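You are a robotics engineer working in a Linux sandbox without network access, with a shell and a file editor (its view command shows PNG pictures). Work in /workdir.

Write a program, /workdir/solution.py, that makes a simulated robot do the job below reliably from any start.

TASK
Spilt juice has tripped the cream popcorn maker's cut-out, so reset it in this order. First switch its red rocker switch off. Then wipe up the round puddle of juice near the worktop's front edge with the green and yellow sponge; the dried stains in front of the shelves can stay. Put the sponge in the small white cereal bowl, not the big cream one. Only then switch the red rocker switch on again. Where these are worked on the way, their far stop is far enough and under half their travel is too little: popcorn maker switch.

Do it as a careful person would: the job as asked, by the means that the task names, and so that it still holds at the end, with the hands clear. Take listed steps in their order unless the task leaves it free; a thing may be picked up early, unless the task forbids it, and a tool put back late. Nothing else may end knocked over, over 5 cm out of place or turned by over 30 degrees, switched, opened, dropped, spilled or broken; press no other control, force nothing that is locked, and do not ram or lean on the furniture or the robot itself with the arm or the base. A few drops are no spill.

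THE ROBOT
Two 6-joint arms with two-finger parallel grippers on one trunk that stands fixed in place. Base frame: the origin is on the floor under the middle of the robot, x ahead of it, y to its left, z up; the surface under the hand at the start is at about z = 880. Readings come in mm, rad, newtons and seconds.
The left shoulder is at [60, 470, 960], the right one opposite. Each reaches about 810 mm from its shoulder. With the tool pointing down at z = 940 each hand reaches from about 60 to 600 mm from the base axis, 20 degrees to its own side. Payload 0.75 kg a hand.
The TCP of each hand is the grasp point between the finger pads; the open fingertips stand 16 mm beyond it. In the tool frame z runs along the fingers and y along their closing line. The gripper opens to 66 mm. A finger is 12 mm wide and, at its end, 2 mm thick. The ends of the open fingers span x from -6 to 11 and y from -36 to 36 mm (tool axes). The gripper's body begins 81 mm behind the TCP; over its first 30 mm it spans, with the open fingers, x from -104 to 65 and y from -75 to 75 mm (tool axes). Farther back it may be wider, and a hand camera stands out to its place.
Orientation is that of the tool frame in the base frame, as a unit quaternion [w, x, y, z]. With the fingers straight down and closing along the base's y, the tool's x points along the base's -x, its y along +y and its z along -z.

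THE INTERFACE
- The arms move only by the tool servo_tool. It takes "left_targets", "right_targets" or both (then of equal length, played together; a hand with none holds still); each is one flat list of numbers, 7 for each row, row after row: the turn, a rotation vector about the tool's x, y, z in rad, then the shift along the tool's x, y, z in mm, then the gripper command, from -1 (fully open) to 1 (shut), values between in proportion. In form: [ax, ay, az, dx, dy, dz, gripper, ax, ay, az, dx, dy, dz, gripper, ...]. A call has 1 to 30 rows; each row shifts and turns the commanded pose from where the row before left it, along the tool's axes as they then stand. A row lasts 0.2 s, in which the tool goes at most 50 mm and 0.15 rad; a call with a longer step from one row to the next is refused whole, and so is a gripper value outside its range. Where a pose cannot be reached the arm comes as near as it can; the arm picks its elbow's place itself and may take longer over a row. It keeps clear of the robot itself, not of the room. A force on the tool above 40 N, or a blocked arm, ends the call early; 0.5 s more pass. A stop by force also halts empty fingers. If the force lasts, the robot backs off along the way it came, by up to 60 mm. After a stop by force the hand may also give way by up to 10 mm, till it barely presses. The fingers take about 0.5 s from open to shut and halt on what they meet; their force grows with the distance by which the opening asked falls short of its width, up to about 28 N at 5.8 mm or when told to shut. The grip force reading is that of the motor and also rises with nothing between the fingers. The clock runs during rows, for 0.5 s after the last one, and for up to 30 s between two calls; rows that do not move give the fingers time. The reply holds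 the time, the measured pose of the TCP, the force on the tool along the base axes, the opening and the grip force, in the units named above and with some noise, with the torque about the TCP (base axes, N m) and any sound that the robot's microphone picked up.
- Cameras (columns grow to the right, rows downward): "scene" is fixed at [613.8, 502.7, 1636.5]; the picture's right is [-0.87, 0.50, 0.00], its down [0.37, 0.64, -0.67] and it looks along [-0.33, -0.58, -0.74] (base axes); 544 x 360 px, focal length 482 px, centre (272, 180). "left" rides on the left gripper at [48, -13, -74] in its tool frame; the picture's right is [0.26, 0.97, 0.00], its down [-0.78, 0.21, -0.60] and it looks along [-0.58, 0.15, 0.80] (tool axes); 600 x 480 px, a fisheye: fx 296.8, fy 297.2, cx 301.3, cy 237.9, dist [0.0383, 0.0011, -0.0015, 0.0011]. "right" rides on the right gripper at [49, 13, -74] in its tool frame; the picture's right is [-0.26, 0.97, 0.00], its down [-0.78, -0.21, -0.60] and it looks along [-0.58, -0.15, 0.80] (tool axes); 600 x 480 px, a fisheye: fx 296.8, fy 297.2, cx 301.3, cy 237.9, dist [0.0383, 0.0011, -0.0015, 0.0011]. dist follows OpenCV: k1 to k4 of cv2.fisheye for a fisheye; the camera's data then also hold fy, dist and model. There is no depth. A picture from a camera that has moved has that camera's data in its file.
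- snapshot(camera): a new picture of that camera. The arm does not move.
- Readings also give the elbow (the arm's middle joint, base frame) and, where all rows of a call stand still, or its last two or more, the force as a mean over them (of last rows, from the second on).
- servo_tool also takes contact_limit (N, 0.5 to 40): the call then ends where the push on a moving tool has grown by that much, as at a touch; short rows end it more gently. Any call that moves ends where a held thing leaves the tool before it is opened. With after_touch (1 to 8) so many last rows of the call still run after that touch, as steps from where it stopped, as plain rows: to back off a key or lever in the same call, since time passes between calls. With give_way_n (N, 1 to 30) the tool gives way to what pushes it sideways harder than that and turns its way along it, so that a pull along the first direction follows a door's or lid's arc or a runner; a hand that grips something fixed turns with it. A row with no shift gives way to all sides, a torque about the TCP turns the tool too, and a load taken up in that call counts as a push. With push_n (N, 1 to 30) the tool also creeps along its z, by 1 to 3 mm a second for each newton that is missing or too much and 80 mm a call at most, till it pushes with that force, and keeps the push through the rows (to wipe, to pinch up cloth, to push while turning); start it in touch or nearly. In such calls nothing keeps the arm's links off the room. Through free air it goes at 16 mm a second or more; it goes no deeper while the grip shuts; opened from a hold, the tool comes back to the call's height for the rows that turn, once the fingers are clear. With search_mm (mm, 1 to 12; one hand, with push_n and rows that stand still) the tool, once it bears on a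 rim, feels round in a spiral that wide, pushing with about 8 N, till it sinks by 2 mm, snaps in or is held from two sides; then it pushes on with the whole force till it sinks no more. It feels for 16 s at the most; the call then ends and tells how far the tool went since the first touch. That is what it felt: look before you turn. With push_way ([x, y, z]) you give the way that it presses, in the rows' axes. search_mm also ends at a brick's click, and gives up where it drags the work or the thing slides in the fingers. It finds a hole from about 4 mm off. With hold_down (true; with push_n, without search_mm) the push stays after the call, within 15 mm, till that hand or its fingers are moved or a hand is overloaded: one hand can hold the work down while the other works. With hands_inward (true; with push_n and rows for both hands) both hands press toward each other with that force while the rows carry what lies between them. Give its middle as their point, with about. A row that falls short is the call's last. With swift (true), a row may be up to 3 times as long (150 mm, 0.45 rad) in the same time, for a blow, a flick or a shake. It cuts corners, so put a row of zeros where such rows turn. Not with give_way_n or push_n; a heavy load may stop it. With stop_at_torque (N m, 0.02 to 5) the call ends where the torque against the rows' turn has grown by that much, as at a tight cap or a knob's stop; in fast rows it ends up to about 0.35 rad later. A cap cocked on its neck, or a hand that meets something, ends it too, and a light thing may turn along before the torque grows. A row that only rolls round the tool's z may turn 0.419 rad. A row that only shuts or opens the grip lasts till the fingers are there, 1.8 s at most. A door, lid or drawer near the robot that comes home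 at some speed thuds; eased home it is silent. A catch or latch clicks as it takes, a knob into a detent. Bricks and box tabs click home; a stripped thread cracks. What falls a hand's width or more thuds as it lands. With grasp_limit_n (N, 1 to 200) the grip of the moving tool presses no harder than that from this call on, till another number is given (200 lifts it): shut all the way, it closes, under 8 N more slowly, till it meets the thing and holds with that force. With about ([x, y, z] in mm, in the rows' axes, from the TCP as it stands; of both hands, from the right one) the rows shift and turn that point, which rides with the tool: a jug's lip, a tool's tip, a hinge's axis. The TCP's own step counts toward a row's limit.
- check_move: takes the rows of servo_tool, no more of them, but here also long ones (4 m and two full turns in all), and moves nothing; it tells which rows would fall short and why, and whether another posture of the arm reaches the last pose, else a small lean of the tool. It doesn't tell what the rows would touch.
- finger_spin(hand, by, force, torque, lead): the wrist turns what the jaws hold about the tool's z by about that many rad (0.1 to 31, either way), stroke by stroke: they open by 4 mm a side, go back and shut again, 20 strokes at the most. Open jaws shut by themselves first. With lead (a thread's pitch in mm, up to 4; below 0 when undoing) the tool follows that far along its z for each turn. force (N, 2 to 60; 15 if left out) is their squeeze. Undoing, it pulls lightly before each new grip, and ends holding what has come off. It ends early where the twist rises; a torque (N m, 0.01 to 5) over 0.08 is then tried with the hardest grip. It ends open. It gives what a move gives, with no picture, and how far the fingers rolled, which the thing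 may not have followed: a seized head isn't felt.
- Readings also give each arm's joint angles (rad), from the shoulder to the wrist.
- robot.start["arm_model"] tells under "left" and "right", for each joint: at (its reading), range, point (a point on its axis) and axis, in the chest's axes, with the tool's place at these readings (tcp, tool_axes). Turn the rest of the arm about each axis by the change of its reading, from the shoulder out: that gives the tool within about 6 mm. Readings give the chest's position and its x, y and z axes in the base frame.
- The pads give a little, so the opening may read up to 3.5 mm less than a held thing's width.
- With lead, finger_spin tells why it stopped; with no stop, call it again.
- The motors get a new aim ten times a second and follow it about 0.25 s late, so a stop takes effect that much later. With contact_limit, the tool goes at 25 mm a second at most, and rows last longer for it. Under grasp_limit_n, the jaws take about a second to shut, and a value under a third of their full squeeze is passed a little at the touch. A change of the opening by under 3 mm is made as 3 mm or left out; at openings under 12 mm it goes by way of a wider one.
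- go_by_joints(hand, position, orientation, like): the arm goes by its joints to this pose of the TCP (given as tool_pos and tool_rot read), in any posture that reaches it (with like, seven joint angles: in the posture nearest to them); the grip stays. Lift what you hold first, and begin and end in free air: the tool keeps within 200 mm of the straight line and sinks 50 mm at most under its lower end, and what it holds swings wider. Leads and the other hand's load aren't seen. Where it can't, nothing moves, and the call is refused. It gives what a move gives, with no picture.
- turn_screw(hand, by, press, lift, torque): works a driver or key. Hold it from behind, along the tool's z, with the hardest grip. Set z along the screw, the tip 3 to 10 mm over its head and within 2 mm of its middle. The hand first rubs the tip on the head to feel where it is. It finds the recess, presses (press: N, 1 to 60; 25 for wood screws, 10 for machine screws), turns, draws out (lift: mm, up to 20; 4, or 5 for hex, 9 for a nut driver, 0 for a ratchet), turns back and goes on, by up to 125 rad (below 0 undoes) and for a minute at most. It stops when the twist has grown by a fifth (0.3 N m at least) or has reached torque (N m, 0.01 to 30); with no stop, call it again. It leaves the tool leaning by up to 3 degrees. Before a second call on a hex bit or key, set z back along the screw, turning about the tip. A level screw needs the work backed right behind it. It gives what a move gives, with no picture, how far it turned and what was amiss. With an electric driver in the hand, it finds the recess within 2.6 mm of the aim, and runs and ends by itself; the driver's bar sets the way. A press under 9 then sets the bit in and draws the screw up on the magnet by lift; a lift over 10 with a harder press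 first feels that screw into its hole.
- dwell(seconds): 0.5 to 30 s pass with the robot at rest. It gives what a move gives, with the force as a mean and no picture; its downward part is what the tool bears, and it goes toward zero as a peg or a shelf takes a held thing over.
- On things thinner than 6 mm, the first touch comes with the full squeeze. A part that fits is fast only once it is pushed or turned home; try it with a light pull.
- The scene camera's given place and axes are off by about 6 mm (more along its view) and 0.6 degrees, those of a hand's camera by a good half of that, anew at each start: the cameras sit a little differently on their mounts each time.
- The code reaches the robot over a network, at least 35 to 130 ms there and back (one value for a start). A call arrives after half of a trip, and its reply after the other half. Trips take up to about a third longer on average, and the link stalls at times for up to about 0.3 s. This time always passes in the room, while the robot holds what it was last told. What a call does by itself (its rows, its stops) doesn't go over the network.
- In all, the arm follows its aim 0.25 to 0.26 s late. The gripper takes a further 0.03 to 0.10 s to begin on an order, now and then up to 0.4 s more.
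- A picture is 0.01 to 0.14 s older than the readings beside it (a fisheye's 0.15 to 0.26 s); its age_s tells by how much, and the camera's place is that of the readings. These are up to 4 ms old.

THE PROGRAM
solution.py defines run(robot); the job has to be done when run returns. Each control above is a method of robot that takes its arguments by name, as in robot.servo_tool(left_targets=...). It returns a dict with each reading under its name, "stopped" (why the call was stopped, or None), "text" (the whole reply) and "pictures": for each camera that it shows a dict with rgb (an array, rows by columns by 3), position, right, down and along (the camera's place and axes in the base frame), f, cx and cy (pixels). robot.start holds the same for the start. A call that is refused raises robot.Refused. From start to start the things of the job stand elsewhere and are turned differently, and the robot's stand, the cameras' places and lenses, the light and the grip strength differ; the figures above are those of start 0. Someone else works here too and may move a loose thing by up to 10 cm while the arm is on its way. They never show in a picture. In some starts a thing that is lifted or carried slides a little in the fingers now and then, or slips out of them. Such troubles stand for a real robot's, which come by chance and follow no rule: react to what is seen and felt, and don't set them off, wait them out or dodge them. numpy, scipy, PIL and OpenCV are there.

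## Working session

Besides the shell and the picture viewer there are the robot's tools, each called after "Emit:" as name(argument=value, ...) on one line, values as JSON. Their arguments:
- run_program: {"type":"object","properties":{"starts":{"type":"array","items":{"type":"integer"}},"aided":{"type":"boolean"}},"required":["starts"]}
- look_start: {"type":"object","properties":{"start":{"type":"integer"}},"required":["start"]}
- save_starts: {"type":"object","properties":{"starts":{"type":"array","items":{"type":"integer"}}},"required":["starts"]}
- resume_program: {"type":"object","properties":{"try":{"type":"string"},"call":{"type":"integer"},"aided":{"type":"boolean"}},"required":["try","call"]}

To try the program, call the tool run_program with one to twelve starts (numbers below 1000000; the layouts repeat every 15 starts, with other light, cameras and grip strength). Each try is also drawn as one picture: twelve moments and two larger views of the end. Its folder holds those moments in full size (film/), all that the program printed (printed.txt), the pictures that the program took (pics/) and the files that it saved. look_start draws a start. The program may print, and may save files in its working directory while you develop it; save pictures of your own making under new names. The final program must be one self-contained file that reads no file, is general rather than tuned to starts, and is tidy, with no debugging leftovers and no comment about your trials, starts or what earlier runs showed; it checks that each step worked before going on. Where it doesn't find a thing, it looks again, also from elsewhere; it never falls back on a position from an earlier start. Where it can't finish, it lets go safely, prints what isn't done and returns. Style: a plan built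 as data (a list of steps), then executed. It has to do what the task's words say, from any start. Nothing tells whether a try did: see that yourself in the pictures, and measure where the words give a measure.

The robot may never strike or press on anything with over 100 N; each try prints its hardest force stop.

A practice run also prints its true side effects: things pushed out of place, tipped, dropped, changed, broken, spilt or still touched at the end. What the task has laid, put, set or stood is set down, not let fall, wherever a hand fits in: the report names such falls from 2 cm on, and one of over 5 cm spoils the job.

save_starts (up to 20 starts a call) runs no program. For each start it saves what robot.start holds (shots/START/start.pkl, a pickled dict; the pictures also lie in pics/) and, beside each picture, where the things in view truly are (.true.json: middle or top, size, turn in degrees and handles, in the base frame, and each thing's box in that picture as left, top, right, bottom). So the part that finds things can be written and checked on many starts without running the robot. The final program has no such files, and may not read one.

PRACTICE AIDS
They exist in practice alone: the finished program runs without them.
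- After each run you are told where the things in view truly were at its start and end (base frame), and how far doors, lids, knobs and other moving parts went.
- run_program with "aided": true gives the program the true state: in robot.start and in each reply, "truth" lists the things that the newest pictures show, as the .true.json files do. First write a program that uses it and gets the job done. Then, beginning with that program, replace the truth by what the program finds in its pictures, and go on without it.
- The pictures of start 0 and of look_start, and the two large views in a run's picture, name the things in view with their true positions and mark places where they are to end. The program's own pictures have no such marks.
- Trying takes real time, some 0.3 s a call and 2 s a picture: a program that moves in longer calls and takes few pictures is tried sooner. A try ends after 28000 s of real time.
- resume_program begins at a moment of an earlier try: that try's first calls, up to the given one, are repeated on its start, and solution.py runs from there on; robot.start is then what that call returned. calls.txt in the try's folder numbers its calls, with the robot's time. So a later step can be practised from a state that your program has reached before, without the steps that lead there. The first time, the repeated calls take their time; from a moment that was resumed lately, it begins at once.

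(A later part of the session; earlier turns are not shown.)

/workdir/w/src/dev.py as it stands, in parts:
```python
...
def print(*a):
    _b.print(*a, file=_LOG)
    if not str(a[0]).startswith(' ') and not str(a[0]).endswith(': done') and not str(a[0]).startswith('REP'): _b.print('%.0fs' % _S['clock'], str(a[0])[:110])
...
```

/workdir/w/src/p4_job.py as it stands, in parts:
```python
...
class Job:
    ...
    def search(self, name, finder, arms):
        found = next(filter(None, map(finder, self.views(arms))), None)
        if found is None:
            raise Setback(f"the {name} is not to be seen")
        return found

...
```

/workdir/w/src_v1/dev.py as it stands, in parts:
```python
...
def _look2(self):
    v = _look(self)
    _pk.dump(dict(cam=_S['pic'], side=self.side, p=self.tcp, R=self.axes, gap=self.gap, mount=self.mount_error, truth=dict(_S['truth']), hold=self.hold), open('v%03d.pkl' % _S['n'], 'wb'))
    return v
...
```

```bash
cd /workdir/w; cat src/p2_find.py
```

```text
# --------------------------------------------------------------------------- the things

WORKTOP = 880.0
AREA = np.array([[160.0, -460.0], [800.0, 460.0]])     # the part of the worktop within the arms' reach
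CELL = 2.0                                             # grain of the top-down maps

SPONGE = np.array([90.0, 60.0, 32.0])
SPONGE_CORNER, SCOURER = 6.0, 8.0
BOWL_RADIUS, BOWL_HEIGHT = 75.0, 68.0
TIP_NEAR, TIP_FAR, TIP_END = 9.3, -0.4, 16.0           # a fingertip's corners (tool x) and end (tool z)
OPENING = 66.0
SWITCH_HEIGHT = 51.0
ROCKER_TILT, MARK = np.radians(12), 7.5                # tilt at either stop; the O's and I's distance from the middle
ROCKER = np.array([27.7, 17.9, 7.0])                   # length, width, and its face's distance from the pivot
BEZEL = np.array([34.8, 24.6, 8.0, 3.2])               # length, width, depth, and its face's distance from the pivot


def top_down(view, image, z):
    """The image as a map of the level plane at height z; NaN where it shows nothing."""
    x, y = np.meshgrid(*[np.arange(lo, hi, CELL) for lo, hi in AREA.T], indexing="ij")
    points = np.stack([x, y, np.full_like(x, z)], axis=-1)
    values = view.sample(image, view.project(points))
    rays = unit(points - view.pos)
    values[(rays @ view.axes[:, 2] < 0.45) | (rays[..., 2] > -0.12)] = np.nan
    return values, points


def robot_mask(view):
    """Black parts of the picture: the fingers, the arms and the lens's rim."""
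    smooth = cv2.GaussianBlur(view.rgb, (0, 0), 1.5)
    black = (smooth.max(axis=2) < 0.36) & (np.ptp(smooth, axis=2) < 0.05 + 0.2 * smooth.mean(axis=2))
    black = cv2.morphologyEx(black.astype(np.uint8), cv2.MORPH_OPEN, np.ones((5, 5)))
    return cv2.dilate(black, np.ones((7, 7))) > 0


def unhidden(view, image):
    return np.where(robot_mask(view), np.nan, image)


def greenness(view):
    red, green, blue = cv2.split(cv2.GaussianBlur(view.rgb, (0, 0), 0.6))
    return np.clip((green - np.maximum(red, blue)) / (green + 0.08) / 0.25, 0, 1)


def yellowness(view):
    red, green, blue = cv2.split(cv2.GaussianBlur(view.rgb, (0, 0), 0.6))
    yellow = np.clip(((green - blue) / (green + 0.08) - 0.15) / 0.3, 0, 1)
    return yellow * np.clip((0.17 - np.abs(np.log((red + 0.02) / (green + 0.02)) - 0.05)) / 0.06 + 1, 0, 1)


def fingertip_outline(camera_side):
    """The open fingertips' outline in the tool frame, as the hand's camera sees it."""
    points, beside = [], []
    for side in (-1, 1):
        upper, lower = (0.39, 0.18) if side == camera_side else (0.31, 0.22)
        near, far = (np.array([x, side * OPENING / 2, TIP_END]) for x in (TIP_NEAR, TIP_FAR))
        for start, along, out in ((near, [16 * upper, 0, -16], [1, 0, 0]), (near, far - near, [0, 0, 1]),
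                                  (far, [-16 * lower, 0, -16], [-1, 0, 0])):
            edge = start + np.outer(np.linspace(0.15, 0.85, 10), along)
            points.append(edge)
            beside.append(edge + 0.5 * np.array(out))
    return np.concatenate(points), np.concatenate(beside)


def find_fingertips(view, tcp, attitude):
    """How far (tool axes) the open fingertips appear from where the readings put them, or None."""
    points, beside = fingertip_outline(np.sign((view.pos - tcp) @ attitude[:, 1]))

    def outline(shift):
        return tcp + (points + shift) @ attitude.T, tcp + (beside + shift) @ attitude.T

    dark = -np.clip(cv2.GaussianBlur(view.rgb.max(axis=2), (0, 0), 0.6), 0.15, 1.0)
    pixels, outer = (view.project(p) for p in outline(np.zeros(3)))
    normals = edge_normals(pixels, outer - pixels)
    shifts = np.array(list(itertools.product(np.arange(-12, 12.1, 1.5), repeat=3)))
    tries = view.project(outline(shifts[:, None])[0])
    contrast = view.sample(dark, tries - 3 * normals) - view.sample(dark, tries + 3 * normals)
    start = shifts[np.clip(np.nan_to_num(contrast), -0.4, 0.4).mean(axis=1).argmax()]
    shift, _, (share,) = fit_outline(view, [(dark, 0.1, outline)], start, [5, 5, 5], (5, 3, 2))
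    return shift if share > 0.7 else None


def rounded_rectangle(length, width, radius, count=96):
    """Points round a rectangle with round corners, and their outward normals."""
    half = np.array([length, width]) / 2 - radius
    corners = half * np.array([[1, 1], [-1, 1], [-1, -1], [1, -1], [1, 1]])
    angles = [np.linspace(i, i + 1, 9) * np.pi / 2 for i in range(4)] + [np.array([2 * np.pi])]
    chain = np.concatenate([c + radius * np.c_[np.cos(a), np.sin(a)] for c, a in zip(corners, angles)])
    run = np.r_[0, np.cumsum(np.linalg.norm(np.diff(chain, axis=0), axis=1))]
    at = np.linspace(0, run[-1], count, endpoint=False)
    points = np.c_[np.interp(at, run, chain[:, 0]), np.interp(at, run, chain[:, 1])]
    normals = unit(points - np.clip(points, -half, half))
    return np.c_[points, np.zeros(count)], np.c_[normals, np.zeros(count)]


def slab_outline(view, rim, normals, face, axes, depth):
    """The outline of a slab with this face (its z points out of the face), as the camera sees it."""
    points, outward = face + rim @ axes.T, normals @ axes.T
    side_seen = ((view.pos - points) * outward).sum(axis=1) > 0
    points = points - np.outer(side_seen * depth, axes[:, 2])
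    return points, points + 0.5 * np.where(side_seen[:, None], -axes[:, 2], outward)


def match_sponge(view, colour, z):
    """The place and turn at which a sponge-sized patch of this colour fits the level z best."""
    values, points = top_down(view, unhidden(view, 2 * colour - 1), z)
    values = np.nan_to_num(values)
    u, v = np.meshgrid(*[np.arange(-34, 35) * CELL] * 2, indexing="ij")
    best = (-np.inf, None, None)
    for yaw in np.radians(np.arange(0, 180, 6)):
        out = np.maximum(np.abs(u * np.cos(yaw) + v * np.sin(yaw)) - SPONGE[0] / 2,
                         np.abs(v * np.cos(yaw) - u * np.sin(yaw)) - SPONGE[1] / 2)
        inner, ring = (out < 0).astype(np.float32), ((out > 0) & (out < 12)).astype(np.float32)
        score = (cv2.filter2D(values, -1, inner) - 1.5 * cv2.filter2D(np.maximum(values, 0), -1, ring)) / inner.sum()
        at = np.unravel_index(score.argmax(), score.shape)
        best = max(best, (score[at], points[at], yaw), key=lambda b: b[0])
    return best


def fit_sponge(view, top, yaw, green_up, reach):
    """Fits the outline of the sponge's upper layer, from this guess on."""
    rim, normals = rounded_rectangle(SPONGE[0], SPONGE[1], SPONGE_CORNER)
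    red, green, blue = cv2.split(cv2.GaussianBlur(view.rgb, (0, 0), 0.7))
    tint, depth = (green - red, SCOURER) if green_up else (red - blue, SPONGE[2] - SCOURER)

    def outline(p):
        return slab_outline(view, rim, normals, p[:3], turn(p[3] * UP), depth)

    p, lean, (share,) = fit_outline(view, [(unhidden(view, tint), 0.05, outline)], [*top, yaw],
                                    [30, 30, 4, 0.3], (reach, reach / 2, 4, 2, 2))
    return {"top": p[:3], "yaw": p[3], "green_up": green_up, "lean": lean, "share": share}


def find_sponge(view, last=None):
    """The sponge lying flat, either side up: its top's middle, its yaw and the camera's lean; or None."""
    if last:
        found = fit_sponge(view, last["top"], last["yaw"], last["green_up"], 16)
        if found["share"] > 0.65:
            return found
    for green_up, colour in ((True, greenness(view)), (False, yellowness(view))):
        score, top, yaw = match_sponge(view, colour, WORKTOP + SPONGE[2])
        if score > 0.25:
            found = fit_sponge(view, top, yaw, green_up, np.clip(3000 / np.linalg.norm(top - view.pos), 5, 30))
            if found["share"] > 0.45:
                return found
    return None


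def sponge_colour(view):
    return np.maximum(greenness(view), yellowness(view))


def juice_map(view):
    """A top-down map of the worktop: 1 where it is juice-coloured, 0 where not, NaN where unseen."""
    red, green, blue = cv2.split(cv2.GaussianBlur(view.rgb, (0, 0), 0.8) + 0.02)
    warm, pale = np.log(red / green), np.log(green / blue)
    juice = (warm > 0.1) & (pale > 0.13) & (pale > 0.5 * warm) & (pale < 2.8 * warm) & (red > 0.5)
    return top_down(view, unhidden(view, juice.astype(np.float32)), WORKTOP)


def find_puddle(view):
    """The fullest round, even, bright patch of juice colour on the bare worktop, or None."""
    juice, points = juice_map(view)
    colours, _ = top_down(view, cv2.GaussianBlur(view.rgb, (0, 0), 1.0), WORKTOP)
    bare = (np.ptp(colours, axis=2) < 0.2 * colours.mean(axis=2)) & (colours.mean(axis=2) > 0.45)
    disc = cv2.getStructuringElement(cv2.MORPH_ELLIPSE, (7, 7))
    mask = cv2.morphologyEx((juice > 0.5).astype(np.uint8), cv2.MORPH_CLOSE, disc)
    count, labels = cv2.connectedComponents(cv2.morphologyEx(mask, cv2.MORPH_OPEN, disc))
    found = []
    for label in range(1, count):
        patch = (labels == label).astype(np.uint8)
        ring = cv2.dilate(patch, disc, iterations=3) > cv2.dilate(patch, disc)
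        spots, red = points[patch > 0], colours[patch > 0][:, 0]
        area = len(spots) * CELL ** 2
        if not 1200 < area < 8000 or np.nanmedian(red) < 0.85 or np.nanstd(red) > 0.1 * np.nanmean(red):
            continue
        radius = np.linalg.norm(spots - spots.mean(axis=0), axis=1).max()
        roundness = area / (np.pi * radius ** 2)
        if roundness > 0.5 and bare[ring].mean() > 0.6:
            found.append({"middle": spots.mean(axis=0), "radius": radius, "score": area * roundness,
                          "whole": bare[ring].mean() > 0.95})
    return max(found, key=lambda f: f["score"], default=None)


def whiteness(view):
    smooth = cv2.GaussianBlur(view.rgb, (0, 0), 1.5)
    colourless = np.ptp(smooth, axis=2) < 0.14 * smooth.mean(axis=2)
    burnt_out = cv2.GaussianBlur(view.raw, (0, 0), 1.5).min(axis=2) > 244
    return np.maximum(np.clip((smooth.mean(axis=2) - 0.9) / 0.3, 0, 1) * colourless, burnt_out)


def colourless(view):
    """The grey picture, NaN where it shows the robot or something coloured."""
    return unhidden(view, np.where(np.ptp(view.rgb, axis=2) > 0.3 * view.grey + 0.05, np.nan, view.grey))


def fit_rim(view, guess, least_step):
    """Fits the bowl's rim from this guess on: its middle, the share of it on an edge and the share in sight."""
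    grey, circle = colourless(view), np.array([heading(a) for a in np.linspace(0, 2 * np.pi, 90, endpoint=False)])

    def outline(p):
        return p[:3] + p[3] * circle, p[:3] + (p[3] + 0.5) * circle

    reach = np.clip(2500 / np.linalg.norm(guess - view.pos), 3, 16)
    p, _, (share,) = fit_outline(view, [(grey, least_step, outline)], [*guess, BOWL_RADIUS], [30, 30, 3, 1],
                                 (reach, reach / 2, 2, 2))
    in_sight = np.isfinite(view.sample(grey, view.project(outline(p)[0]))).mean()
    return p[:3], share * (abs(p[3] - BOWL_RADIUS) < 7), in_sight


def find_bowl(view):
    """The middle of the small white bowl's rim, or None."""
    white, points = top_down(view, unhidden(view, whiteness(view) - 0.4), WORKTOP + BOWL_HEIGHT)
    plan, _ = top_down(view, colourless(view), WORKTOP + BOWL_HEIGHT)
    slope = np.nan_to_num(np.gradient(cv2.GaussianBlur(plan, (5, 5), 1.0)))
    slope = slope / (np.linalg.norm(slope, axis=0) + 0.02)
    u, v = np.meshgrid(*[np.arange(-48, 49) * CELL] * 2, indexing="ij")
    radius = np.hypot(u, v) + 1e-6
    inner = (radius < BOWL_RADIUS - 5) / (radius < BOWL_RADIUS - 5).sum()
    ring = np.exp(-0.5 * ((radius - BOWL_RADIUS) / 3) ** 2)
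    ring *= 1.5 / ring.sum()
    score = (cv2.filter2D(np.nan_to_num(white), -1, inner) - cv2.filter2D(slope[0], -1, ring * u / radius)
             - cv2.filter2D(slope[1], -1, ring * v / radius))
    rim, share, _ = fit_rim(view, points[np.unravel_index(score.argmax(), score.shape)], 0.04)
    return {"rim": rim} if share > 0.7 or (share > 0.45 and score.max() > 0.7) else None


def find_bowl_near(view, place):
    """From close above, past the fingers and the sponge: the middle of the bright ring that is its rim, or None."""
    plan, points = top_down(view, cv2.blur(colourless(view), (3, 3)), WORKTOP + BOWL_HEIGHT)
    around = [cv2.GaussianBlur(layer, (0, 0), 3) for layer in (np.nan_to_num(plan), np.isfinite(plan).astype(np.float32))]
    ridge = np.nan_to_num(np.clip(plan - around[0] / (around[1] + 1e-6), -0.15, 0.15))
    radius = np.hypot(*np.meshgrid(*[np.arange(-48, 49) * CELL] * 2))
    rings = [np.exp(-0.5 * ((radius - BOWL_RADIUS - more) / 1.5) ** 2) for more in (-8, -5, -2, 1, 4)]
    score = np.max([cv2.filter2D(ridge, -1, ring / ring.sum()) for ring in rings], axis=0)
    score[np.linalg.norm((points - place)[..., :2], axis=2) > 135] = -1
    rim, share, in_sight = fit_rim(view, points[np.unravel_index(score.argmax(), score.shape)], 0.1)
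    return {"rim": rim, "share": share, "seen": in_sight, "score": 100 * score.max()} if share > max(0.2, 0.6 * in_sight) else None


def rocker_axes(yaw, tilt):
    """Up along the rocker's face, across it and out of it; the switch is pressed along `yaw`."""
    return turn(yaw * UP) @ turn([0, tilt, 0]) @ np.array([[0, 0, -1], [0, 1, 0], [1, 0, 0]], float)


def red_patches(view):
    """Rocker-sized red patches at about the switch's height, the likeliest first: (place, contour)."""
    red, green, blue = cv2.split(cv2.GaussianBlur(view.rgb, (0, 0), 0.7))
    mask = ((red > 1.8 * green) & (red > 1.8 * blue) & (red > 0.25)).astype(np.uint8)
    found = []
    for contour in cv2.findContours(cv2.morphologyEx(mask, cv2.MORPH_CLOSE, np.ones((3, 3))),
                                    cv2.RETR_EXTERNAL, cv2.CHAIN_APPROX_NONE)[0]:
        rays = view.rays(contour[:, 0])
        ray = unit(rays.mean(axis=0))
        width = np.ptp(rays @ unit(np.cross(ray, UP)))
        if len(contour) < 12 or width < 1e-3:
            continue
        distance = 1.15 * ROCKER[1] / width
        if ray[2] < -0.45:
            by_size, distance = distance, (WORKTOP + SWITCH_HEIGHT - view.pos[2]) / ray[2]
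            misfit = abs(np.log(by_size / distance)) / 0.5
        else:
            misfit = abs(view.pos[2] + ray[2] * distance - WORKTOP - SWITCH_HEIGHT) / (15 + 0.15 * distance)
        place = view.pos + ray * distance
        if misfit < 1 and np.all(place[:2] > AREA[0]) and np.all(place[:2] < AREA[1]):
            found.append((misfit, place, contour))
    return [(place, contour) for _, place, contour in sorted(found, key=lambda f: f[0])]


def rocker_marks(view, contour):
    """The pixels of the white O (below) and I (above) on a red patch, or None."""
    face = cv2.fillConvexPoly(np.zeros(view.grey.shape, np.uint8), cv2.convexHull(contour), 1)
    face = cv2.erode(face, np.ones((3, 3))) > 0
    blue = cv2.GaussianBlur(view.rgb[..., 2], (0, 0), 0.6)
    if face.sum() < 60:
        return None
    dull, bright = np.percentile(blue[face], [40, 98])
    count, _, stats, middles = cv2.connectedComponentsWithStats((face & (blue > 0.6 * dull + 0.4 * bright)).astype(np.uint8))
    compact = [i for i in range(1, count) if stats[i, 2] < 2.0 * stats[i, 3] and stats[i, 4] > 0.01 * face.sum()]
    marks = middles[sorted(compact, key=lambda i: -stats[i, 4])[:2]]
    return marks[np.argsort(view.rays(marks)[:, 2])] if len(marks) == 2 else None


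def beyond_upper_mark(contour, marks):
    """How much red shows beyond the I, in O-to-I distances. Seen from above it is more when the I end sticks out."""
    span = marks[1] - marks[0]
    along, across = ((contour[:, 0] - marks[1]) @ np.array([span, [-span[1], span[0]]]).T / (span @ span)).T
    return along[np.abs(across) < 0.15].max(initial=0)


def find_switch(view, yaw=0.0):
    """From close by: the rocker's pivot, the yaw along which it is pressed and, from above, whether it is on; or None."""
    red, green, _ = cv2.split(cv2.GaussianBlur(view.rgb, (0, 0), 0.5))
    bezel_rim, rocker_rim = rounded_rectangle(*BEZEL[:2], 3.0, 48), rounded_rectangle(*ROCKER[:2], 1.5, 48)

    def bezel(p):
        axes = rocker_axes(p[3], 0)
        return slab_outline(view, *bezel_rim, p[:3] + axes @ [1.0, 0, BEZEL[3]], axes, BEZEL[2])

    def rocker(p):
        axes = rocker_axes(p[3], p[4])
        depth = ROCKER[2] - BEZEL[3] - rocker_rim[0][:, 0] * np.tan(p[4])
        return slab_outline(view, *rocker_rim, p[:3] + ROCKER[2] * axes[:, 2], axes, depth)

    def marks(p):
        return p[:3] + np.array([[-MARK, 0, ROCKER[2]], [MARK, 0, ROCKER[2]]]) @ rocker_axes(p[3], p[4]).T

    for place, contour in red_patches(view):
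        pixels = rocker_marks(view, contour)
        if pixels is None:
            continue
        fits = []
        for tilt in (-ROCKER_TILT, ROCKER_TILT):
            start = [*(place + ROCKER[2] * heading(yaw))[:2], WORKTOP + SWITCH_HEIGHT, yaw, tilt]
            fits.append(fit_outline(view, [(-red, 0.12, bezel), (red - green, 0.12, rocker)], start,
                                    [30, 30, 2, 0.25, 0.15], (0, 5, 3, 2, 2), (pixels, marks)))
        p, lean, shares = max(fits, key=lambda f: sum(f[2]))
        if min(shares) > 0.55:
            return {"pivot": p[:3], "yaw": p[3], "lean": lean, "on": beyond_upper_mark(contour, pixels) < 0.69}
    return None
```

```bash
cd /workdir/w; cat lg.sh vv.py t2.py devload.py; ls /workdir/runs | tail -15; sed -i 's/hold=self.hold)/hold=tuple(self.hold) if self.hold else None)/' src/dev.py
```

```text
#!/bin/bash
# lg.sh RUN FROM TO : log between robot times
awk -v a=$2 -v b=$3 '$1=="mv"{t=$2} t>=a && t<=b' /workdir/runs/$1/log.txt | sed -E 's/ +/ /g; s/\[ /[/g; s/\{.grasp_limit_n.: [0-9.]+\}/G/; s/\.0,/,/g; s/\.0\]/]/g; s/ (hand|scene) find_/ \1 /' | cut -c1-${4:-135}
# vv.py run cols scale n n n ...
import sys, pickle, numpy as np
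from mont import mont
r=sys.argv[1]; ns=sys.argv[4:]
mont([np.ascontiguousarray(pickle.load(open(f'/workdir/runs/{r}/v{int(n):03d}.pkl','rb'))['cam']['rgb'][...,::-1]) for n in ns],'/tmp/a.png',int(sys.argv[2]),float(sys.argv[3]),ns)
from devload import *
import sys
ims=[]
for n in sys.argv[3:]:
    d=pickle.load(open(f'/workdir/runs/{sys.argv[1]}/v{int(n):03d}.pkl','rb'))
    im=np.ascontiguousarray(d['cam']['rgb'][...,::-1])
    im=np.clip(255*(im/255.)**0.6,0,255).astype(np.uint8)
    ims.append(im[0:320,90:500])
mont(ims,'/tmp/a.png',int(sys.argv[2]),1.0,sys.argv[3:])
import pickle, glob, time, json
for f in ('p1_view','p2_find'): exec(open(f'/workdir/w/src/{f}.py').read())
from geo import load, starts, q2R
from zoom import crop, mont
np.set_printoptions(precision=1,suppress=True,linewidth=200)
def handview(d,shift=None):
    v=View(d['cam'])
    if shift is not None: v.pos=v.pos-d['R']@shift
    v.ride_on(d['p'], d.get('lean', np.eye(3)))
    return v
def draw(v,P,col=(0,0,255),im=None):
    im=v.raw[...,::-1].astype(np.uint8).copy() if im is None else im
    for u in v.project(P).reshape(-1,2): cv2.circle(im,tuple(np.round(u).astype(int)),1,col,-1)
    return im

def rv(run,n):
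    d=pickle.load(open(f'/workdir/runs/{run}/v{int(n):03d}.pkl','rb'))
    return (View(d['cam']) if d['side']=='scene' else handview(d,d['mount'])), d
def fmt(r): return r and ' '.join('%s=%s' % (k, v if isinstance(v, np.ndarray) else round(float(v), 2)) for k, v in r.items() if k!='lean')
019_start3
019_start4
020_start0
021_start0
021_start10
021_start11
021_start12
021_start2
021_start3
021_start4
021_start5
021_start6
021_start7
021_start8
021_start9
```

```bash
cd /workdir/w; ./lg.sh 021_start3 40 120 170
```

```text
 mv 41 r 9 [451.2 -117.5 1029.6] F [0.5 -0.7 3.7] gap 65.9 0.0 
 mv 43 r 6 [452.5 -116.3 1006.7] F [-2.7 -5.3 1.6] gap 65.9 0.1 
 v013 hand switch pivot=[567.7 -100.3 931. ] yaw=2.4 lean=[-1.5 -2.2] on=0.0 | true [576, -110, 931] -12.0
switch the popcorn maker off: done
 v014 scene sponge top=[431.4 -196.8 914.4] yaw=21.0 green_up=1.0 lean=[-0.1 0. ] share=1.0 | true [429, -172, 896] 912.0
 mv 47 l 6 [289.8 241.3 1120. ] F [-1.3 2.1 2. ] gap 65.9 0.0 
 > pick_up 47s right 5
 mv 50 r 13 [410.6 -206. 1000.1] F [-9.3 -7. -3.5] gap 65.9 0.0 
 v015 hand sponge top=[428.4 -170. 920.8] yaw=25.8 green_up=1.0 lean=[-1.1 1.9] share=0.76 | true [429, -172, 896] 912.0
 mv 55 r 9 [435.4 -173.4 977.4] F [-5.2 -4.5 1.3] gap 65.9 0.1 
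 v016 hand sponge top=[429.4 -170.9 918. ] yaw=25.9 green_up=1.0 lean=[-0.8 0.8] share=0.94 | true [429, -172, 896] 912.0
 tip [-3.9 5.4 38.4]
 mv 58 r 10 [437.7 -172.8 948.6] F [3. 1.4 5.5] gap 65.9 0.0 
 v017 hand sponge top=[427.4 -171.7 916.2] yaw=26.0 green_up=1.0 lean=[-0.5 -0.2] share=0.89 | true [429, -172, 896] 912.0
 tip [0.4 6. 11.1]
 > straddle 60s right (0.37, 0.09, -1.0)
 mv 61 r 4 [437.5 -172.7 934.4] F [0.9 0.3 5.2] gap 65.9 0.0 
 v018 hand sponge top=[427.2 -171.9 915.7] yaw=25.8 green_up=1.0 lean=[-0.5 -0.3] share=0.86 | true [429, -172, 896] 912.0
 tip [0.5 5.6 -2.6]
 mv 63 r 2 [433.5 -167.8 931.7] F [-6.8 -4.3 2.4] gap 65.9 0.1 
 v019 hand sponge top=[426.9 -170.4 915.8] yaw=25.7 green_up=1.0 lean=[-0.4 -0.3] share=0.85 | true [429, -171, 896] 912.0
 tip [-1. 1. -5.]
 mv 66 r 4 [435.6 -166.6 923.5] F [2.3 0.3 6.8] gap 65.9 0.0 
 v020 hand sponge top=[428.3 -171. 916. ] yaw=26.6 green_up=1.0 lean=[1.5 1.3] share=0.83 | true [429, -171, 897] 914.0
 tip [0. 0.6 -12.5]
 mv 68 r 2 [436. -166.3 919.1] F [1.5 0.4 7.9] gap 65.9 0.0 
 v021 hand sponge top=[428.9 -171.6 916.1] yaw=27.0 green_up=1.0 lean=[3.3 2.7] share=0.8 | true [430, -171, 897] 917.0
 tip [0.2 0.4 -15.9]
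 mv 72 r 3 [436. -166.4 917. ] F [4.1 2.1 7.6] gap 48.1 2.6 G 
 mv 74 r 8 [433.6 -167.7 943.4] F [2.4 0.8 0.6] gap 46.6 0.1 STOP in row 6 (right hand): the held thing left the tool 
wipe up the puddle: the sponge slipped out of the fingers
 > clear_hands 74s
 mv 75 r 3 [433.3 -167.8 943.5] F [-7.6 -5.2 -2.6] gap 65.5 0.0 G 
 mv 78 r 9 [431.2 -168.8 1033.8] F [-13.2 -9.2 -7.2] gap 65.5 0.1 
 mv 81 r 12 [289.8 -241.3 1124.4] F [0.5 -0.6 5.9] gap 65.5 0.1 
 mv 82 l 6 [289.2 241.1 1120.4] F [-1.1 4.2 0.7] gap 65.9 0.0 
 v022 scene sponge top=[429.6 -191.5 915.4] yaw=23.7 green_up=1.0 lean=[-0.1 0. ] share=1.0 | true [427, -169, 896] 912.0
 mv 85 l 6 [289.6 240.1 1119.2] F [-2.3 4.7 -0.3] gap 65.9 0.0 
 > pick_up 85s right 5
 mv 88 r 12 [408.1 -200. 995.6] F [-11. -7.8 -3.9] gap 65.5 0.0 
 v023 hand sponge top=[425.6 -166.6 920.6] yaw=27.6 green_up=1.0 lean=[-1.6 1.6] share=0.79 | true [427, -169, 896] 912.0
 mv 92 r 9 [432.3 -170.1 978.6] F [-5.7 -3.4 2.8] gap 65.5 0.0 
 v024 hand sponge top=[427.4 -167.9 918. ] yaw=27.9 green_up=1.0 lean=[-1. 0.8] share=0.93 | true [427, -169, 896] 912.0
 tip [-5.2 4.6 39.2]
 mv 96 r 10 [435.9 -169.1 946.7] F [-2.3 -2.1 2.7] gap 65.5 0.0 
 v025 hand sponge top=[424.6 -169.4 916.5] yaw=27.9 green_up=1.0 lean=[-0.3 -0.7] share=0.86 | true [427, -169, 896] 912.0
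 tip [1.6 5.4 9. ]
 > straddle 97s right (0.41, 0.09, -1.0)
 mv 99 r 4 [436.4 -169.3 936.1] F [2.3 1.7 5.2] gap 65.5 0.0 
 v026 hand sponge top=[425.1 -169.3 915.8] yaw=27.9 green_up=1.0 lean=[-0.4 -0.3] share=0.84 | true [427, -169, 896] 912.0
 tip [1.1 5.8 -1.6]
 mv 102 r 2 [432.6 -164.8 933.2] F [-7.3 -6.6 1.3] gap 65.5 0.1 
 v027 hand sponge top=[425.3 -168.8 915.5] yaw=28.0 green_up=1.0 lean=[-0.4 -0.4] share=0.84 | true [427, -169, 896] 912.0
 tip [-0. 0.2 -3.2]
 mv 104 r 4 [434.3 -163.6 924. ] F [1.7 0.3 7.7] gap 65.9 0.1 
 v028 hand sponge top=[426. -169.5 915.4] yaw=29.0 green_up=1.0 lean=[1.4 1.1] share=0.84 | true [427, -170, 897] 914.0
 tip [1.3 0. -11.6]
 mv 106 r 2 [434.8 -163.8 918.8] F [2.5 0.9 8.5] gap 65.9 0.1 
 v029 hand sponge top=[427.2 -170.8 916.2] yaw=29.6 green_up=1.0 lean=[4.1 3.2] share=0.8 | true [428, -170, 897] 917.0
 tip [1.1 -0.1 -15.7]
 mv 110 r 3 [435.6 -164.3 916.1] F [6.1 2.5 9.4] gap 48.1 3.2 G 
 mv 112 r 8 [433.5 -164.3 940.7] F [2.7 0.3 1.7] gap 46.6 0.0 STOP in row 6 (right hand): the held thing left the tool 
wipe up the puddle: the sponge slipped out of the fingers
 > clear_hands 112s
 mv 113 r 3 [433.3 -164.4 940.7] F [-7.6 -4.5 -3.1] gap 65.5 0.1 G 
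 mv 116 r 9 [431.9 -164.9 1034.9] F [-13.6 -10.1 -7.2] gap 65.5 0.1 
 mv 118 r 12 [290.1 -241.3 1123.4] F [0.9 -0.7 5.5] gap 65.5 0.1 
 mv 120 l 6 [289. 239.9 1122.6] F [-1.8 3.4 -0.5] gap 65.9 0.0 
 v030 scene sponge top=[427.5 -188.6 915.4] yaw=24.8 green_up=1.0 lean=[-0.1 0. ] share=1.0 | true [425, -167, 896] 912.0
```

```bash
cd /workdir/w; python3 t2.py 021_start3 3 18 19 20 21 28 29; ./lg.sh 021_start3 120 200 170 | grep -v "^ mv .* l " | head -80
```

```text
 v030 scene sponge top=[427.5 -188.6 915.4] yaw=24.8 green_up=1.0 lean=[-0.1 0. ] share=1.0 | true [425, -167, 896] 912.0
 > pick_up 123s right 5
 mv 126 r 12 [405.2 -197.6 996.2] F [-12. -9.3 -4.6] gap 65.5 0.2 
 v031 hand sponge top=[423.5 -163.6 920.7] yaw=28.5 green_up=1.0 lean=[-1.8 1.4] share=0.8 | true [425, -167, 896] 912.0
 mv 130 r 9 [430.9 -166.1 977.2] F [-9.4 -7.2 -1.8] gap 65.5 0.0 
 v032 hand sponge top=[425.4 -165.1 918. ] yaw=28.9 green_up=1.0 lean=[-1.1 0.8] share=0.94 | true [425, -167, 896] 912.0
 tip [-4. 4.1 38.3]
 mv 134 r 10 [433.8 -166.7 947.7] F [-5.4 -2.9 0.7] gap 65.5 0.1 
 v033 hand sponge top=[423.7 -166.4 916.5] yaw=29.0 green_up=1.0 lean=[-0.6 -0. ] share=0.89 | true [425, -167, 896] 912.0
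 tip [0.3 5.7 10. ]
 > straddle 135s right (0.43, 0.09, -1.0)
 mv 136 r 4 [434. -166.7 936.2] F [2. 1.7 5.1] gap 65.5 0.1 
 v034 hand sponge top=[423.2 -166.7 915.6] yaw=28.9 green_up=1.0 lean=[-0.4 -0.3] share=0.83 | true [425, -167, 896] 912.0
 tip [0.9 5.8 -0.5]
 mv 138 r 1 [433.8 -167.1 934.2] F [1.5 1.5 5.9] gap 65.5 0.1 
 v035 hand sponge top=[423.1 -166.5 915.5] yaw=28.9 green_up=1.0 lean=[-0.4 -0.5] share=0.8 | true [425, -167, 896] 912.0
 tip [0.4 6.2 -2.5]
 mv 140 r 2 [429.5 -161.9 931.9] F [-4.8 -4.5 2.3] gap 65.9 0.1 
 v036 hand sponge top=[422.6 -165.2 915.7] yaw=28.8 green_up=1.0 lean=[-0.4 -0.3] share=0.84 | true [425, -166, 896] 912.0
 tip [-0.6 0.9 -4.6]
 mv 143 r 4 [431.6 -160.3 922. ] F [2.2 0.9 7.7] gap 65.9 0.4 
 v037 hand sponge top=[424. -166.3 915.7] yaw=29.8 green_up=1.0 lean=[2.2 1.7] share=0.83 | true [425, -166, 897] 915.0
 tip [0.3 0.2 -14. ]
 mv 145 r 1 [431.8 -160.4 919.5] F [1.7 0.8 8.2] gap 65.9 0.2 
 v038 hand sponge top=[424.6 -166.3 916. ] yaw=30.1 green_up=1.0 lean=[2.8 2.6] share=0.81 | true [425, -166, 897] 916.0
 tip [0.5 0.4 -15.5]
 mv 149 r 3 [432.2 -160.5 917.6] F [4.6 2.3 8.3] gap 47.7 3.0 G 
 mv 151 r 8 [430.4 -161.9 943.5] F [2.3 0.5 1.2] gap 46.2 0.0 STOP in row 6 (right hand): the held thing left the tool 
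wipe up the puddle: the sponge slipped out of the fingers
 > clear_hands 151s
 mv 152 r 3 [430.2 -162.1 943.5] F [-7. -4.3 -2.4] gap 65.9 0.1 G 
 mv 154 r 9 [428.4 -163. 1033.3] F [-13.6 -11.2 -7.6] gap 65.9 0.1 
 mv 157 r 12 [289.2 -240.6 1123. ] F [0.7 -0.1 6.1] gap 65.9 0.1 
 v039 scene sponge top=[425.9 -187. 915.4] yaw=26.4 green_up=1.0 lean=[-0.1 0. ] share=1.0 | true [424, -165, 896] 912.0
 > pick_up 162s right 5
 mv 164 r 12 [406. -196.4 996.6] F [-12.2 -9.6 -4.5] gap 65.9 0.2 
 v040 hand sponge top=[422.1 -162.6 920.7] yaw=29.9 green_up=1.0 lean=[-1.7 1.3] share=0.76 | true [424, -165, 896] 912.0
 mv 169 r 9 [427.9 -165.4 977.5] F [-12.8 -9.5 -4.3] gap 65.9 0.2 
 v041 hand sponge top=[423.6 -163.8 917.8] yaw=30.3 green_up=1.0 lean=[-1.1 0.5] share=0.9 | true [424, -165, 896] 912.0
 tip [-5.5 4. 39. ]
 mv 172 r 10 [432.2 -164.1 948.5] F [-0.4 -1.1 2.8] gap 65.9 0.0 
 v042 hand sponge top=[422.2 -165.1 916.4] yaw=30.4 green_up=1.0 lean=[-0.6 -0.1] share=0.9 | true [424, -165, 896] 912.0
 tip [0.7 4.9 10.5]
 > straddle 174s right (0.46, 0.09, -1.0)
 mv 175 r 4 [432.6 -164.4 935.9] F [0.2 0.6 4.7] gap 65.9 0.2 
 v043 hand sponge top=[421.8 -165. 915.7] yaw=30.5 green_up=1.0 lean=[-0.3 -0.4] share=0.83 | true [424, -165, 896] 912.0
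 tip [1.1 5.5 -1.1]
 mv 177 r 1 [432.8 -164.3 933.8] F [1. 2.1 5.7] gap 65.9 0.0 
 v044 hand sponge top=[422.1 -165.1 915.5] yaw=30.3 green_up=1.0 lean=[-0.3 -0.4] share=0.84 | true [424, -165, 896] 912.0
 tip [1.2 5.3 -2.8]
 mv 179 r 2 [429.4 -160.9 932.3] F [-3.9 -3.7 3.3] gap 65.9 0.1 
 v045 hand sponge top=[421.5 -164.2 915.8] yaw=30.3 green_up=1.0 lean=[-0.4 -0.4] share=0.84 | true [423, -165, 896] 912.0
 tip [0.3 1.5 -4.4]
 mv 182 r 4 [430.6 -159.9 921.8] F [2.9 1. 7.2] gap 65.9 0.0 
 v046 hand sponge top=[422.7 -165.2 915.9] yaw=31.4 green_up=1.0 lean=[2.1 1.5] share=0.78 | true [424, -165, 897] 915.0
 tip [0.6 1.2 -13.7]
 mv 184 r 1 [431.2 -159.3 918.6] F [2.2 1.1 7.8] gap 65.9 0.0 
 v047 hand sponge top=[423.3 -165.9 916.2] yaw=31.8 green_up=1.0 lean=[3.6 2.8] share=0.72 | true [424, -166, 898] 917.0
 tip [1.5 0.8 -16.3]
 mv 188 r 3 [431.6 -159. 917.6] F [2.2 0.5 8.3] gap 48.5 2.9 G 
 mv 190 r 8 [428.8 -160.7 937.9] F [-13.4 -11.8 -2.6] gap 48.1 2.4 
 > carry 190s right [371.2 -52.4 880. ] 53
 mv 193 r 12 [374.3 -49.6 944.2] F [-1.7 -3.9 2.7] gap 48.1 2.9 
 mv 195 r 9 [373.2 -47.9 921.6] F [-3.8 -5.3 4.8] gap 48.5 3.1 
```

View /tmp/a.png

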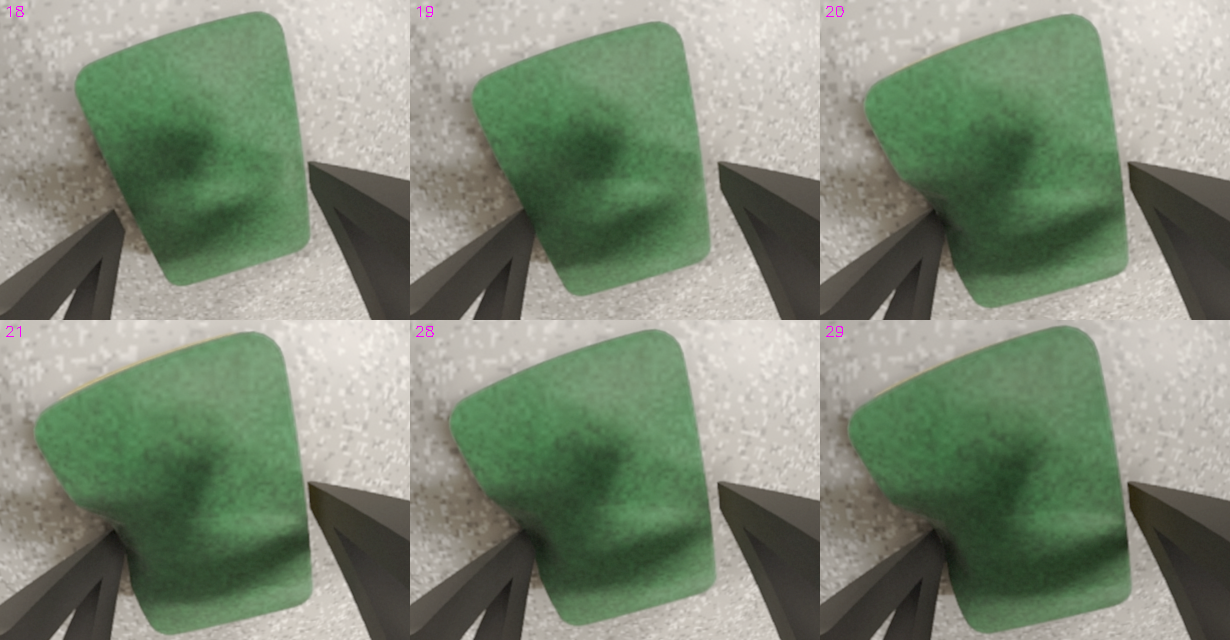

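```bash
cd /workdir/w; for s in 0 2 4 5 6 7 8 10 11 12; do echo "== $s"; python3 - <<EOF
import re
L=open('/workdir/runs/021_start$s/log.txt').read().split('\n')
on=False; out=''
for l in L:
    if '> straddle' in l: on=True; out=l.split('s ')[-1]+' '
    elif on and 'find_sponge' in l: lean=re.search(r'lean=\[(.*?)\]',l); tz=l.split()[-1]; out+=' L[%s] z%s'%(re.sub(' +',' ',lean.group(1).strip()) if lean else None,tz[:3])
    elif on and l.strip().startswith('tip'): out+=' '+re.sub(' +',' ',l.strip()[4:])+' |'
    elif on and 'grasp_limit' in l: out+=' gap'+l.split('gap')[1][:10]
    elif on and ('> carry' in l or '> clear' in l): on=False; print(out)
EOF
done; cat src/x_grip.py | head -130
```

```text
== 0
right (0.41, 0.17, -1.0)  L[-3.3 -0.] z912 [3.6 5.9 0.1] | L[-3.2 -0.1] z912 [ 3.4 6.2 -2.8] | L[-3.3 -0.] z912 [ 2.1 2.2 -4.1] | L[-3.8 -0.6] z912 [ 2.5 2.7 -16.4] | gap 48.1 2.9 
== 2
left (4.89, 0.26, -1.0)  L[2.3 0.9] z912 [ 1. 7. -0.9] | L[2.3 0.9] z912 [ 1.1 6.8 -2.3] | L[2.2 1.1] z912 [ 0.1 1.6 -6.7] | L[2. 1.2] z912 [ 2.3 1.1 -13.2] | L[2. 1.3] z912 [ 2.4 1.3 -16.6] | gap 47.5 3.8 
== 4
right (1.7, 0.35, 1.0)  L[0.5 1.7] z912 [ 0.4 6.5 -3.6] | L[0.4 1.7] z912 [-0.8 3.2 -8.1] | L[0.4 2.] z912 [-1.5 1.5 -8.5] | L[0.4 2.1] z912 [ -0.3 1.5 -13.5] | L[0.4 1.7] z912 [ -0. 1.4 -16.5] | gap 46.9 3.5  gap 46.9 3.2 
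== 5
right (1.88, 0.0, 1.0)  L[-0.3 -2.5] z912 [-0.5 6. -1.4] | L[-0.3 -2.5] z912 [-0.9 6.4 -2.2] | L[-0.6 -2.2] z912 [-1.4 1.3 -6.9] | L[-0.5 -1.9] z912 [ -1.3 1.2 -13.6] | L[-0.7 -1.5] z912 [ -1.4 1.2 -17.7] | gap 47.0 3.7  gap 47.0 3.4 
== 6
right (5.73, 0.52, -1.0)  L[0.4 -1.4] z912 [-1. 6.6 -0.5] | L[0.2 -1.4] z912 [-1.1 6.8 -2.5] | L[0.1 -1.5] z912 [-0.9 1.6 -7.2] | L[0.1 -1.6] z912 [ -0.3 1.6 -13.1] | L[0.3 -1.6] z912 [ -0.4 1.1 -16.4] | gap 47.4 3.0 
== 7
right (0.42, 0.52, -1.0)  L[-4.9 -2.2] z912 [ 2.3 5.1 -1.6] | L[-4.8 -2.3] z912 [ 0.2 2.2 -3.5] | L[-4.7 -2.4] z912 [ 1.7 1.9 -14.4] | L[-4.3 -2.3] z912 [ 1.3 1.9 -16.6] | gap 46.0 3.2  gap 46.0 3.3 
== 8
right (0.65, 0.44, -1.0)  L[-3.2 0.1] z912 [ 3. 6.2 -1.7] | L[-3.3 -0.3] z912 [ 2.1 1. -3. ] | L[-0.2 2.6] z916 [ 2. 0.4 -13.2] | L[1.3 4.1] z918 [ 1.7 0.8 -15.1] | gap 47.3 3.3 
right (0.69, 0.44, -1.0)  L[-3.3 -0.1] z912 [ 2. 6.8 -1.1] | L[-3.3 -0.2] z912 [ 2.5 7.1 -3. ] | L[-3.1 -0.3] z912 [ 1.8 1.9 -3.8] | L[-2.9 -0.6] z912 [ 2.6 2.1 -15.5] | gap 46.2 2.7  gap 46.2 2.9 
== 10
right (2.02, 0.09, 1.0)  L[0.6 -0.2] z912 [-0.4 6.2 -3.4] | L[0.4 -0.] z912 [-1. 2.8 -7. ] | L[0.2 0.4] z912 [-0.3 0.5 -6.2] | L[0.3 0.5] z912 [ -0.5 0.7 -13.4] | L[0.3 0.7] z912 [ -0.9 1.2 -18.8] | gap 47.8 3.8 
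== 11
right (0.21, 0.35, -1.0)  L[0.3 3.3] z912 [ 0.6 4.7 -0.6] | L[0.3 3.1] z912 [ 1. 4.8 -2.7] | L[0.3 2.6] z912 [-1.6 2.1 -8.8] | L[0.3 2.9] z912 [ -1.4 1.5 -12.1] | L[0.4 2.2] z912 [ -1.1 2. -17.2] | gap 46.4 3.3  gap 46.4 3.5 
== 12
right (1.73, 0.09, 1.0)  L[-0.9 2.3] z912 [-0.8 8.2 -1.6] | L[-1.1 2.1] z912 [-3.5 1.3 -4.5] | L[-0.7 2.5] z912 [ -1.4 0.8 -14.4] | L[-0.7 2.6] z912 [ -1.4 0.8 -16.8] | gap 46.8 3.1  gap 46.8 3.3 

# EXPERIMENT roll-in grasp
ROLL = np.radians(7.5)
HOLD_HEIGHT = 24.0
_G = {'gap': 44}
def _rep(job, arm, what, scene=False):
    r = job.robot.dwell(seconds=0.5); arm.look(); n = _S['n']
    if scene: job.scene()
    t = _S['truth']['sponge']; c = np.array(t['centre'])
    print('REP', what, 'v%03d' % n, 'gap', r[arm.side + '_finger_gap'], 'ff', r[arm.side + '_finger_force'], 'z', round(arm.tcp[2]), 'c-tcp', c - arm.tcp, 'h', 2 * (t['top_z'] - c[2]))
def pick_up(self, arm, tilt):
    self.other(arm).park()
    arm.set_grip(OPEN)
    for _ in range(4):
        yaw = self.at_sponge(arm, tilt)[1]
        tcp, axes, yaw = self.grasp_pose(yaw, tilt)
        arm.settle(tcp + 90 * UP - 25 * heading(yaw), arm.lean @ axes, within=10)
        if self.sight_sponge(arm) < 30:
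            break
    low = _G['low']
    corner = np.array([TIP_NEAR, low * OPENING / 2, TIP_END])
    def pose(gap, height):
        tcp, axes, y = self.grasp_pose(yaw, tilt)
        along = (tcp + axes @ corner - self.sponge['top']) @ heading(y)
        axes = turn(-low * ROLL * heading(y)) @ axes
        return self.sponge['top'] + turn(y * UP) @ [along, low * (SPONGE[1] / 2 + gap), height] - axes @ corner, arm.lean @ axes
    def place():
        y = self.grasp_pose(yaw, tilt)[2]
        o = (arm.tcp + arm.lean.T @ arm.axes @ corner - self.sponge['top']) @ turn(y * UP) * [1, low, 1] - [0, SPONGE[1] / 2, 0]
        t = _S['truth']['sponge']
        print('   place', o, 'lean', np.degrees(Rotation.from_matrix(arm.lean).as_rotvec())[:2], 'sh %.2f' % self.sponge['share'], t['centre'], t['top_z'])
        return o
    def nudge(d):
        n = int(np.ceil(np.linalg.norm(d) / 4))
        arm.send([np.r_[0, 0, 0, d @ arm.axes / n]] * n)
        self.follow_sponge(arm)
        return place()
    arm.move(*pose(6, 35), pace=12); self.follow_sponge(arm)
    for attempt in range(6):
        arm.run_up(*pose(6, 6), -UP); self.follow_sponge(arm)
        o = place()
        twist = Rotation.from_matrix(arm.axes.T @ pose(0, 0)[1]).magnitude()
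        if 3.5 < o[1] < 10 and o[2] > -4 and np.linalg.norm((pose(6, 6)[0] - arm.tcp)[:2]) < 7 and twist < 0.05: break
    for _ in range(4):
        if o[2] < -2: break
        o = nudge(-(o[2] + 3.5) * UP)
    inward = -low * heading(self.grasp_pose(yaw, tilt)[2] + np.pi / 2)
    for _ in range(4):
        o = nudge((o[1] + 2) * inward)
        if o[1] < 2.2: break
    o = nudge(-(o[2] + 16) * UP)
    d = -(o[2] + 24) * UP
    arm.send([np.r_[0, 0, 0, d @ arm.axes / 3]] * 3)
    arm.grip = 1 - 2 * _G['gap'] / OPENING
    try: arm.send([STILL] * 4)
    except Setback as e: print('REP', e)
    arm.hold = (self.grasp_pose(yaw, tilt)[2], tilt)
    arm.move(arm.tcp + 25 * UP, pace=10)
Job.pick_up = pick_up
def _set_grip(self, grip):
    self.grip = grip
    self.send([STILL] * 3)
Arm.set_grip = _set_grip

def _area(v): return float((np.maximum(greenness(v), yellowness(v)) > 0.5).sum())
def _wipe(arm, spot, push):
    tcp, axes = holding_pose(spot, *arm.hold)
    arm.move(tcp, arm.lean @ axes, pace=8)
    angles = np.arange(0, 4 * np.pi + 0.01, np.pi / 6)
    radii = WIPE_RADIUS * np.minimum(np.minimum(angles, angles[::-1]) / (np.pi / 2), 1)
    path = np.array([radius * heading(angle) for radius, angle in zip(radii, angles)])
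    rows = [np.r_[0, 0, 0, step @ arm.axes] for step in np.diff(path, axis=0)]
    arm.send([STILL] * 4 + rows, push_n=push, push_way=[float(v) for v in -UP @ arm.axes])
    z = arm.tcp[2]
    arm.settle(tcp + 25 * UP, arm.lean @ axes, within=8, pace=12)
    return z
def _plain(arm, poses, **k):
    path = [(arm.tcp, arm.axes), *poses]
    arm.send([np.r_[Rotation.from_matrix(a.T @ b).as_rotvec(), (q - p) @ a] for (p, a), (q, b) in zip(path, path[1:])], **k)
def _run(robot):
    job = Job(robot)
    for arm in job.arms: arm.park()
    job.switch = job.search("switch", rough_switch, [job.right]); job.bowl = job.search("bowl", find_bowl, job.arms[::-1])
    arm = job.right
    rng = np.random.default_rng(int(abs(robot.start['right_tool_pos'][1]) * 10))
    for k in range(12):
        var = k % 4
        tilt = rng.choice([10, 20, 30]); low = rng.choice([-1, 1]); push = rng.choice([0, 3])
        _G.update(gap=38, low=low)
        try:
            job.sponge = job.search('sponge', find_sponge, [arm])
            job.pick_up(arm, np.radians(tilt))
            spot = on_worktop(job.switch['pivot'] + [-215 + rng.uniform(-20, 20), -60 + rng.uniform(-20, 20), 0]); off = rng.choice([0, 35, -35]); yaw = arm.bearing(spot) + np.radians(off)
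            job.carry(arm, spot, yaw)
            zw = _wipe(arm, spot, int(push)) if push else 0
            arm.look(); t = _S['truth']['sponge']; rel = t['centre'][2] - arm.tcp[2]
            tcp, axes = holding_pose(spot, *arm.hold)
            arm.settle(tcp + 15 * UP, arm.lean @ axes, within=4, pace=10)
            arm.move(tcp + (8 if var == 3 else 0) * UP, arm.lean @ axes, pace=6)
            z0 = arm.tcp[2]
            if var in (1, 2): _plain(arm, [arm.raised((arm.tcp, arm.axes), s) for s in (0.4, 0.8)])
            z1 = arm.tcp[2]; p1 = arm.tcp
            arm.hold = None; arm.set_grip(OPEN)
            if var in (0, 3): arm.move(arm.tcp + 35 * UP, pace=8)
            if var == 1: _plain(arm, [(arm.tcp + h * UP, arm.axes) for h in np.linspace(5, 35, 7)])
            if var == 2: _plain(arm, [(arm.tcp + 35 * UP, arm.axes)])
            a1 = _area(arm.look()); t1 = _S['truth']['sponge']; drift = (arm.tcp - p1) @ arm.axes[:, 1]; z2 = arm.tcp[2]
            arm.move(arm.tcp + 20 * UP, pace=8)
            a2 = _area(arm.look()); t2 = _S['truth']['sponge']
            print('REP var', var, 'tilt', tilt, 'low', low, 'push', push, 'off', off, 'zw %.0f rel %.0f z %.0f %.0f %.0f %.0f drift %.1f' % (zw, rel, z0, z1, z2, arm.tcp[2], drift), 'ratio %.2f' % (a2 / a1), t1['top_z'], t2['top_z'], 'STUCK' if t2['top_z'] > 915 else '')
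            if t2['top_z'] > 915:
                for _ in range(3):
                    arm.move(tcp + 2 * UP, pace=8); _plain(arm, [(arm.tcp + 45 * UP, arm.axes), (arm.tcp + 70 * UP, arm.axes)])
                    arm.look(); print('REP    again', _S['truth']['sponge']['top_z'])
                    if _S['truth']['sponge']['top_z'] < 915: break
            job.sponge = {'top': spot + 32 * UP, 'yaw': yaw}
        except Setback as e:
            print('REP SETBACK', var, e)
            arm.hold = None
            arm.set_grip(OPEN)
        arm.park()
```

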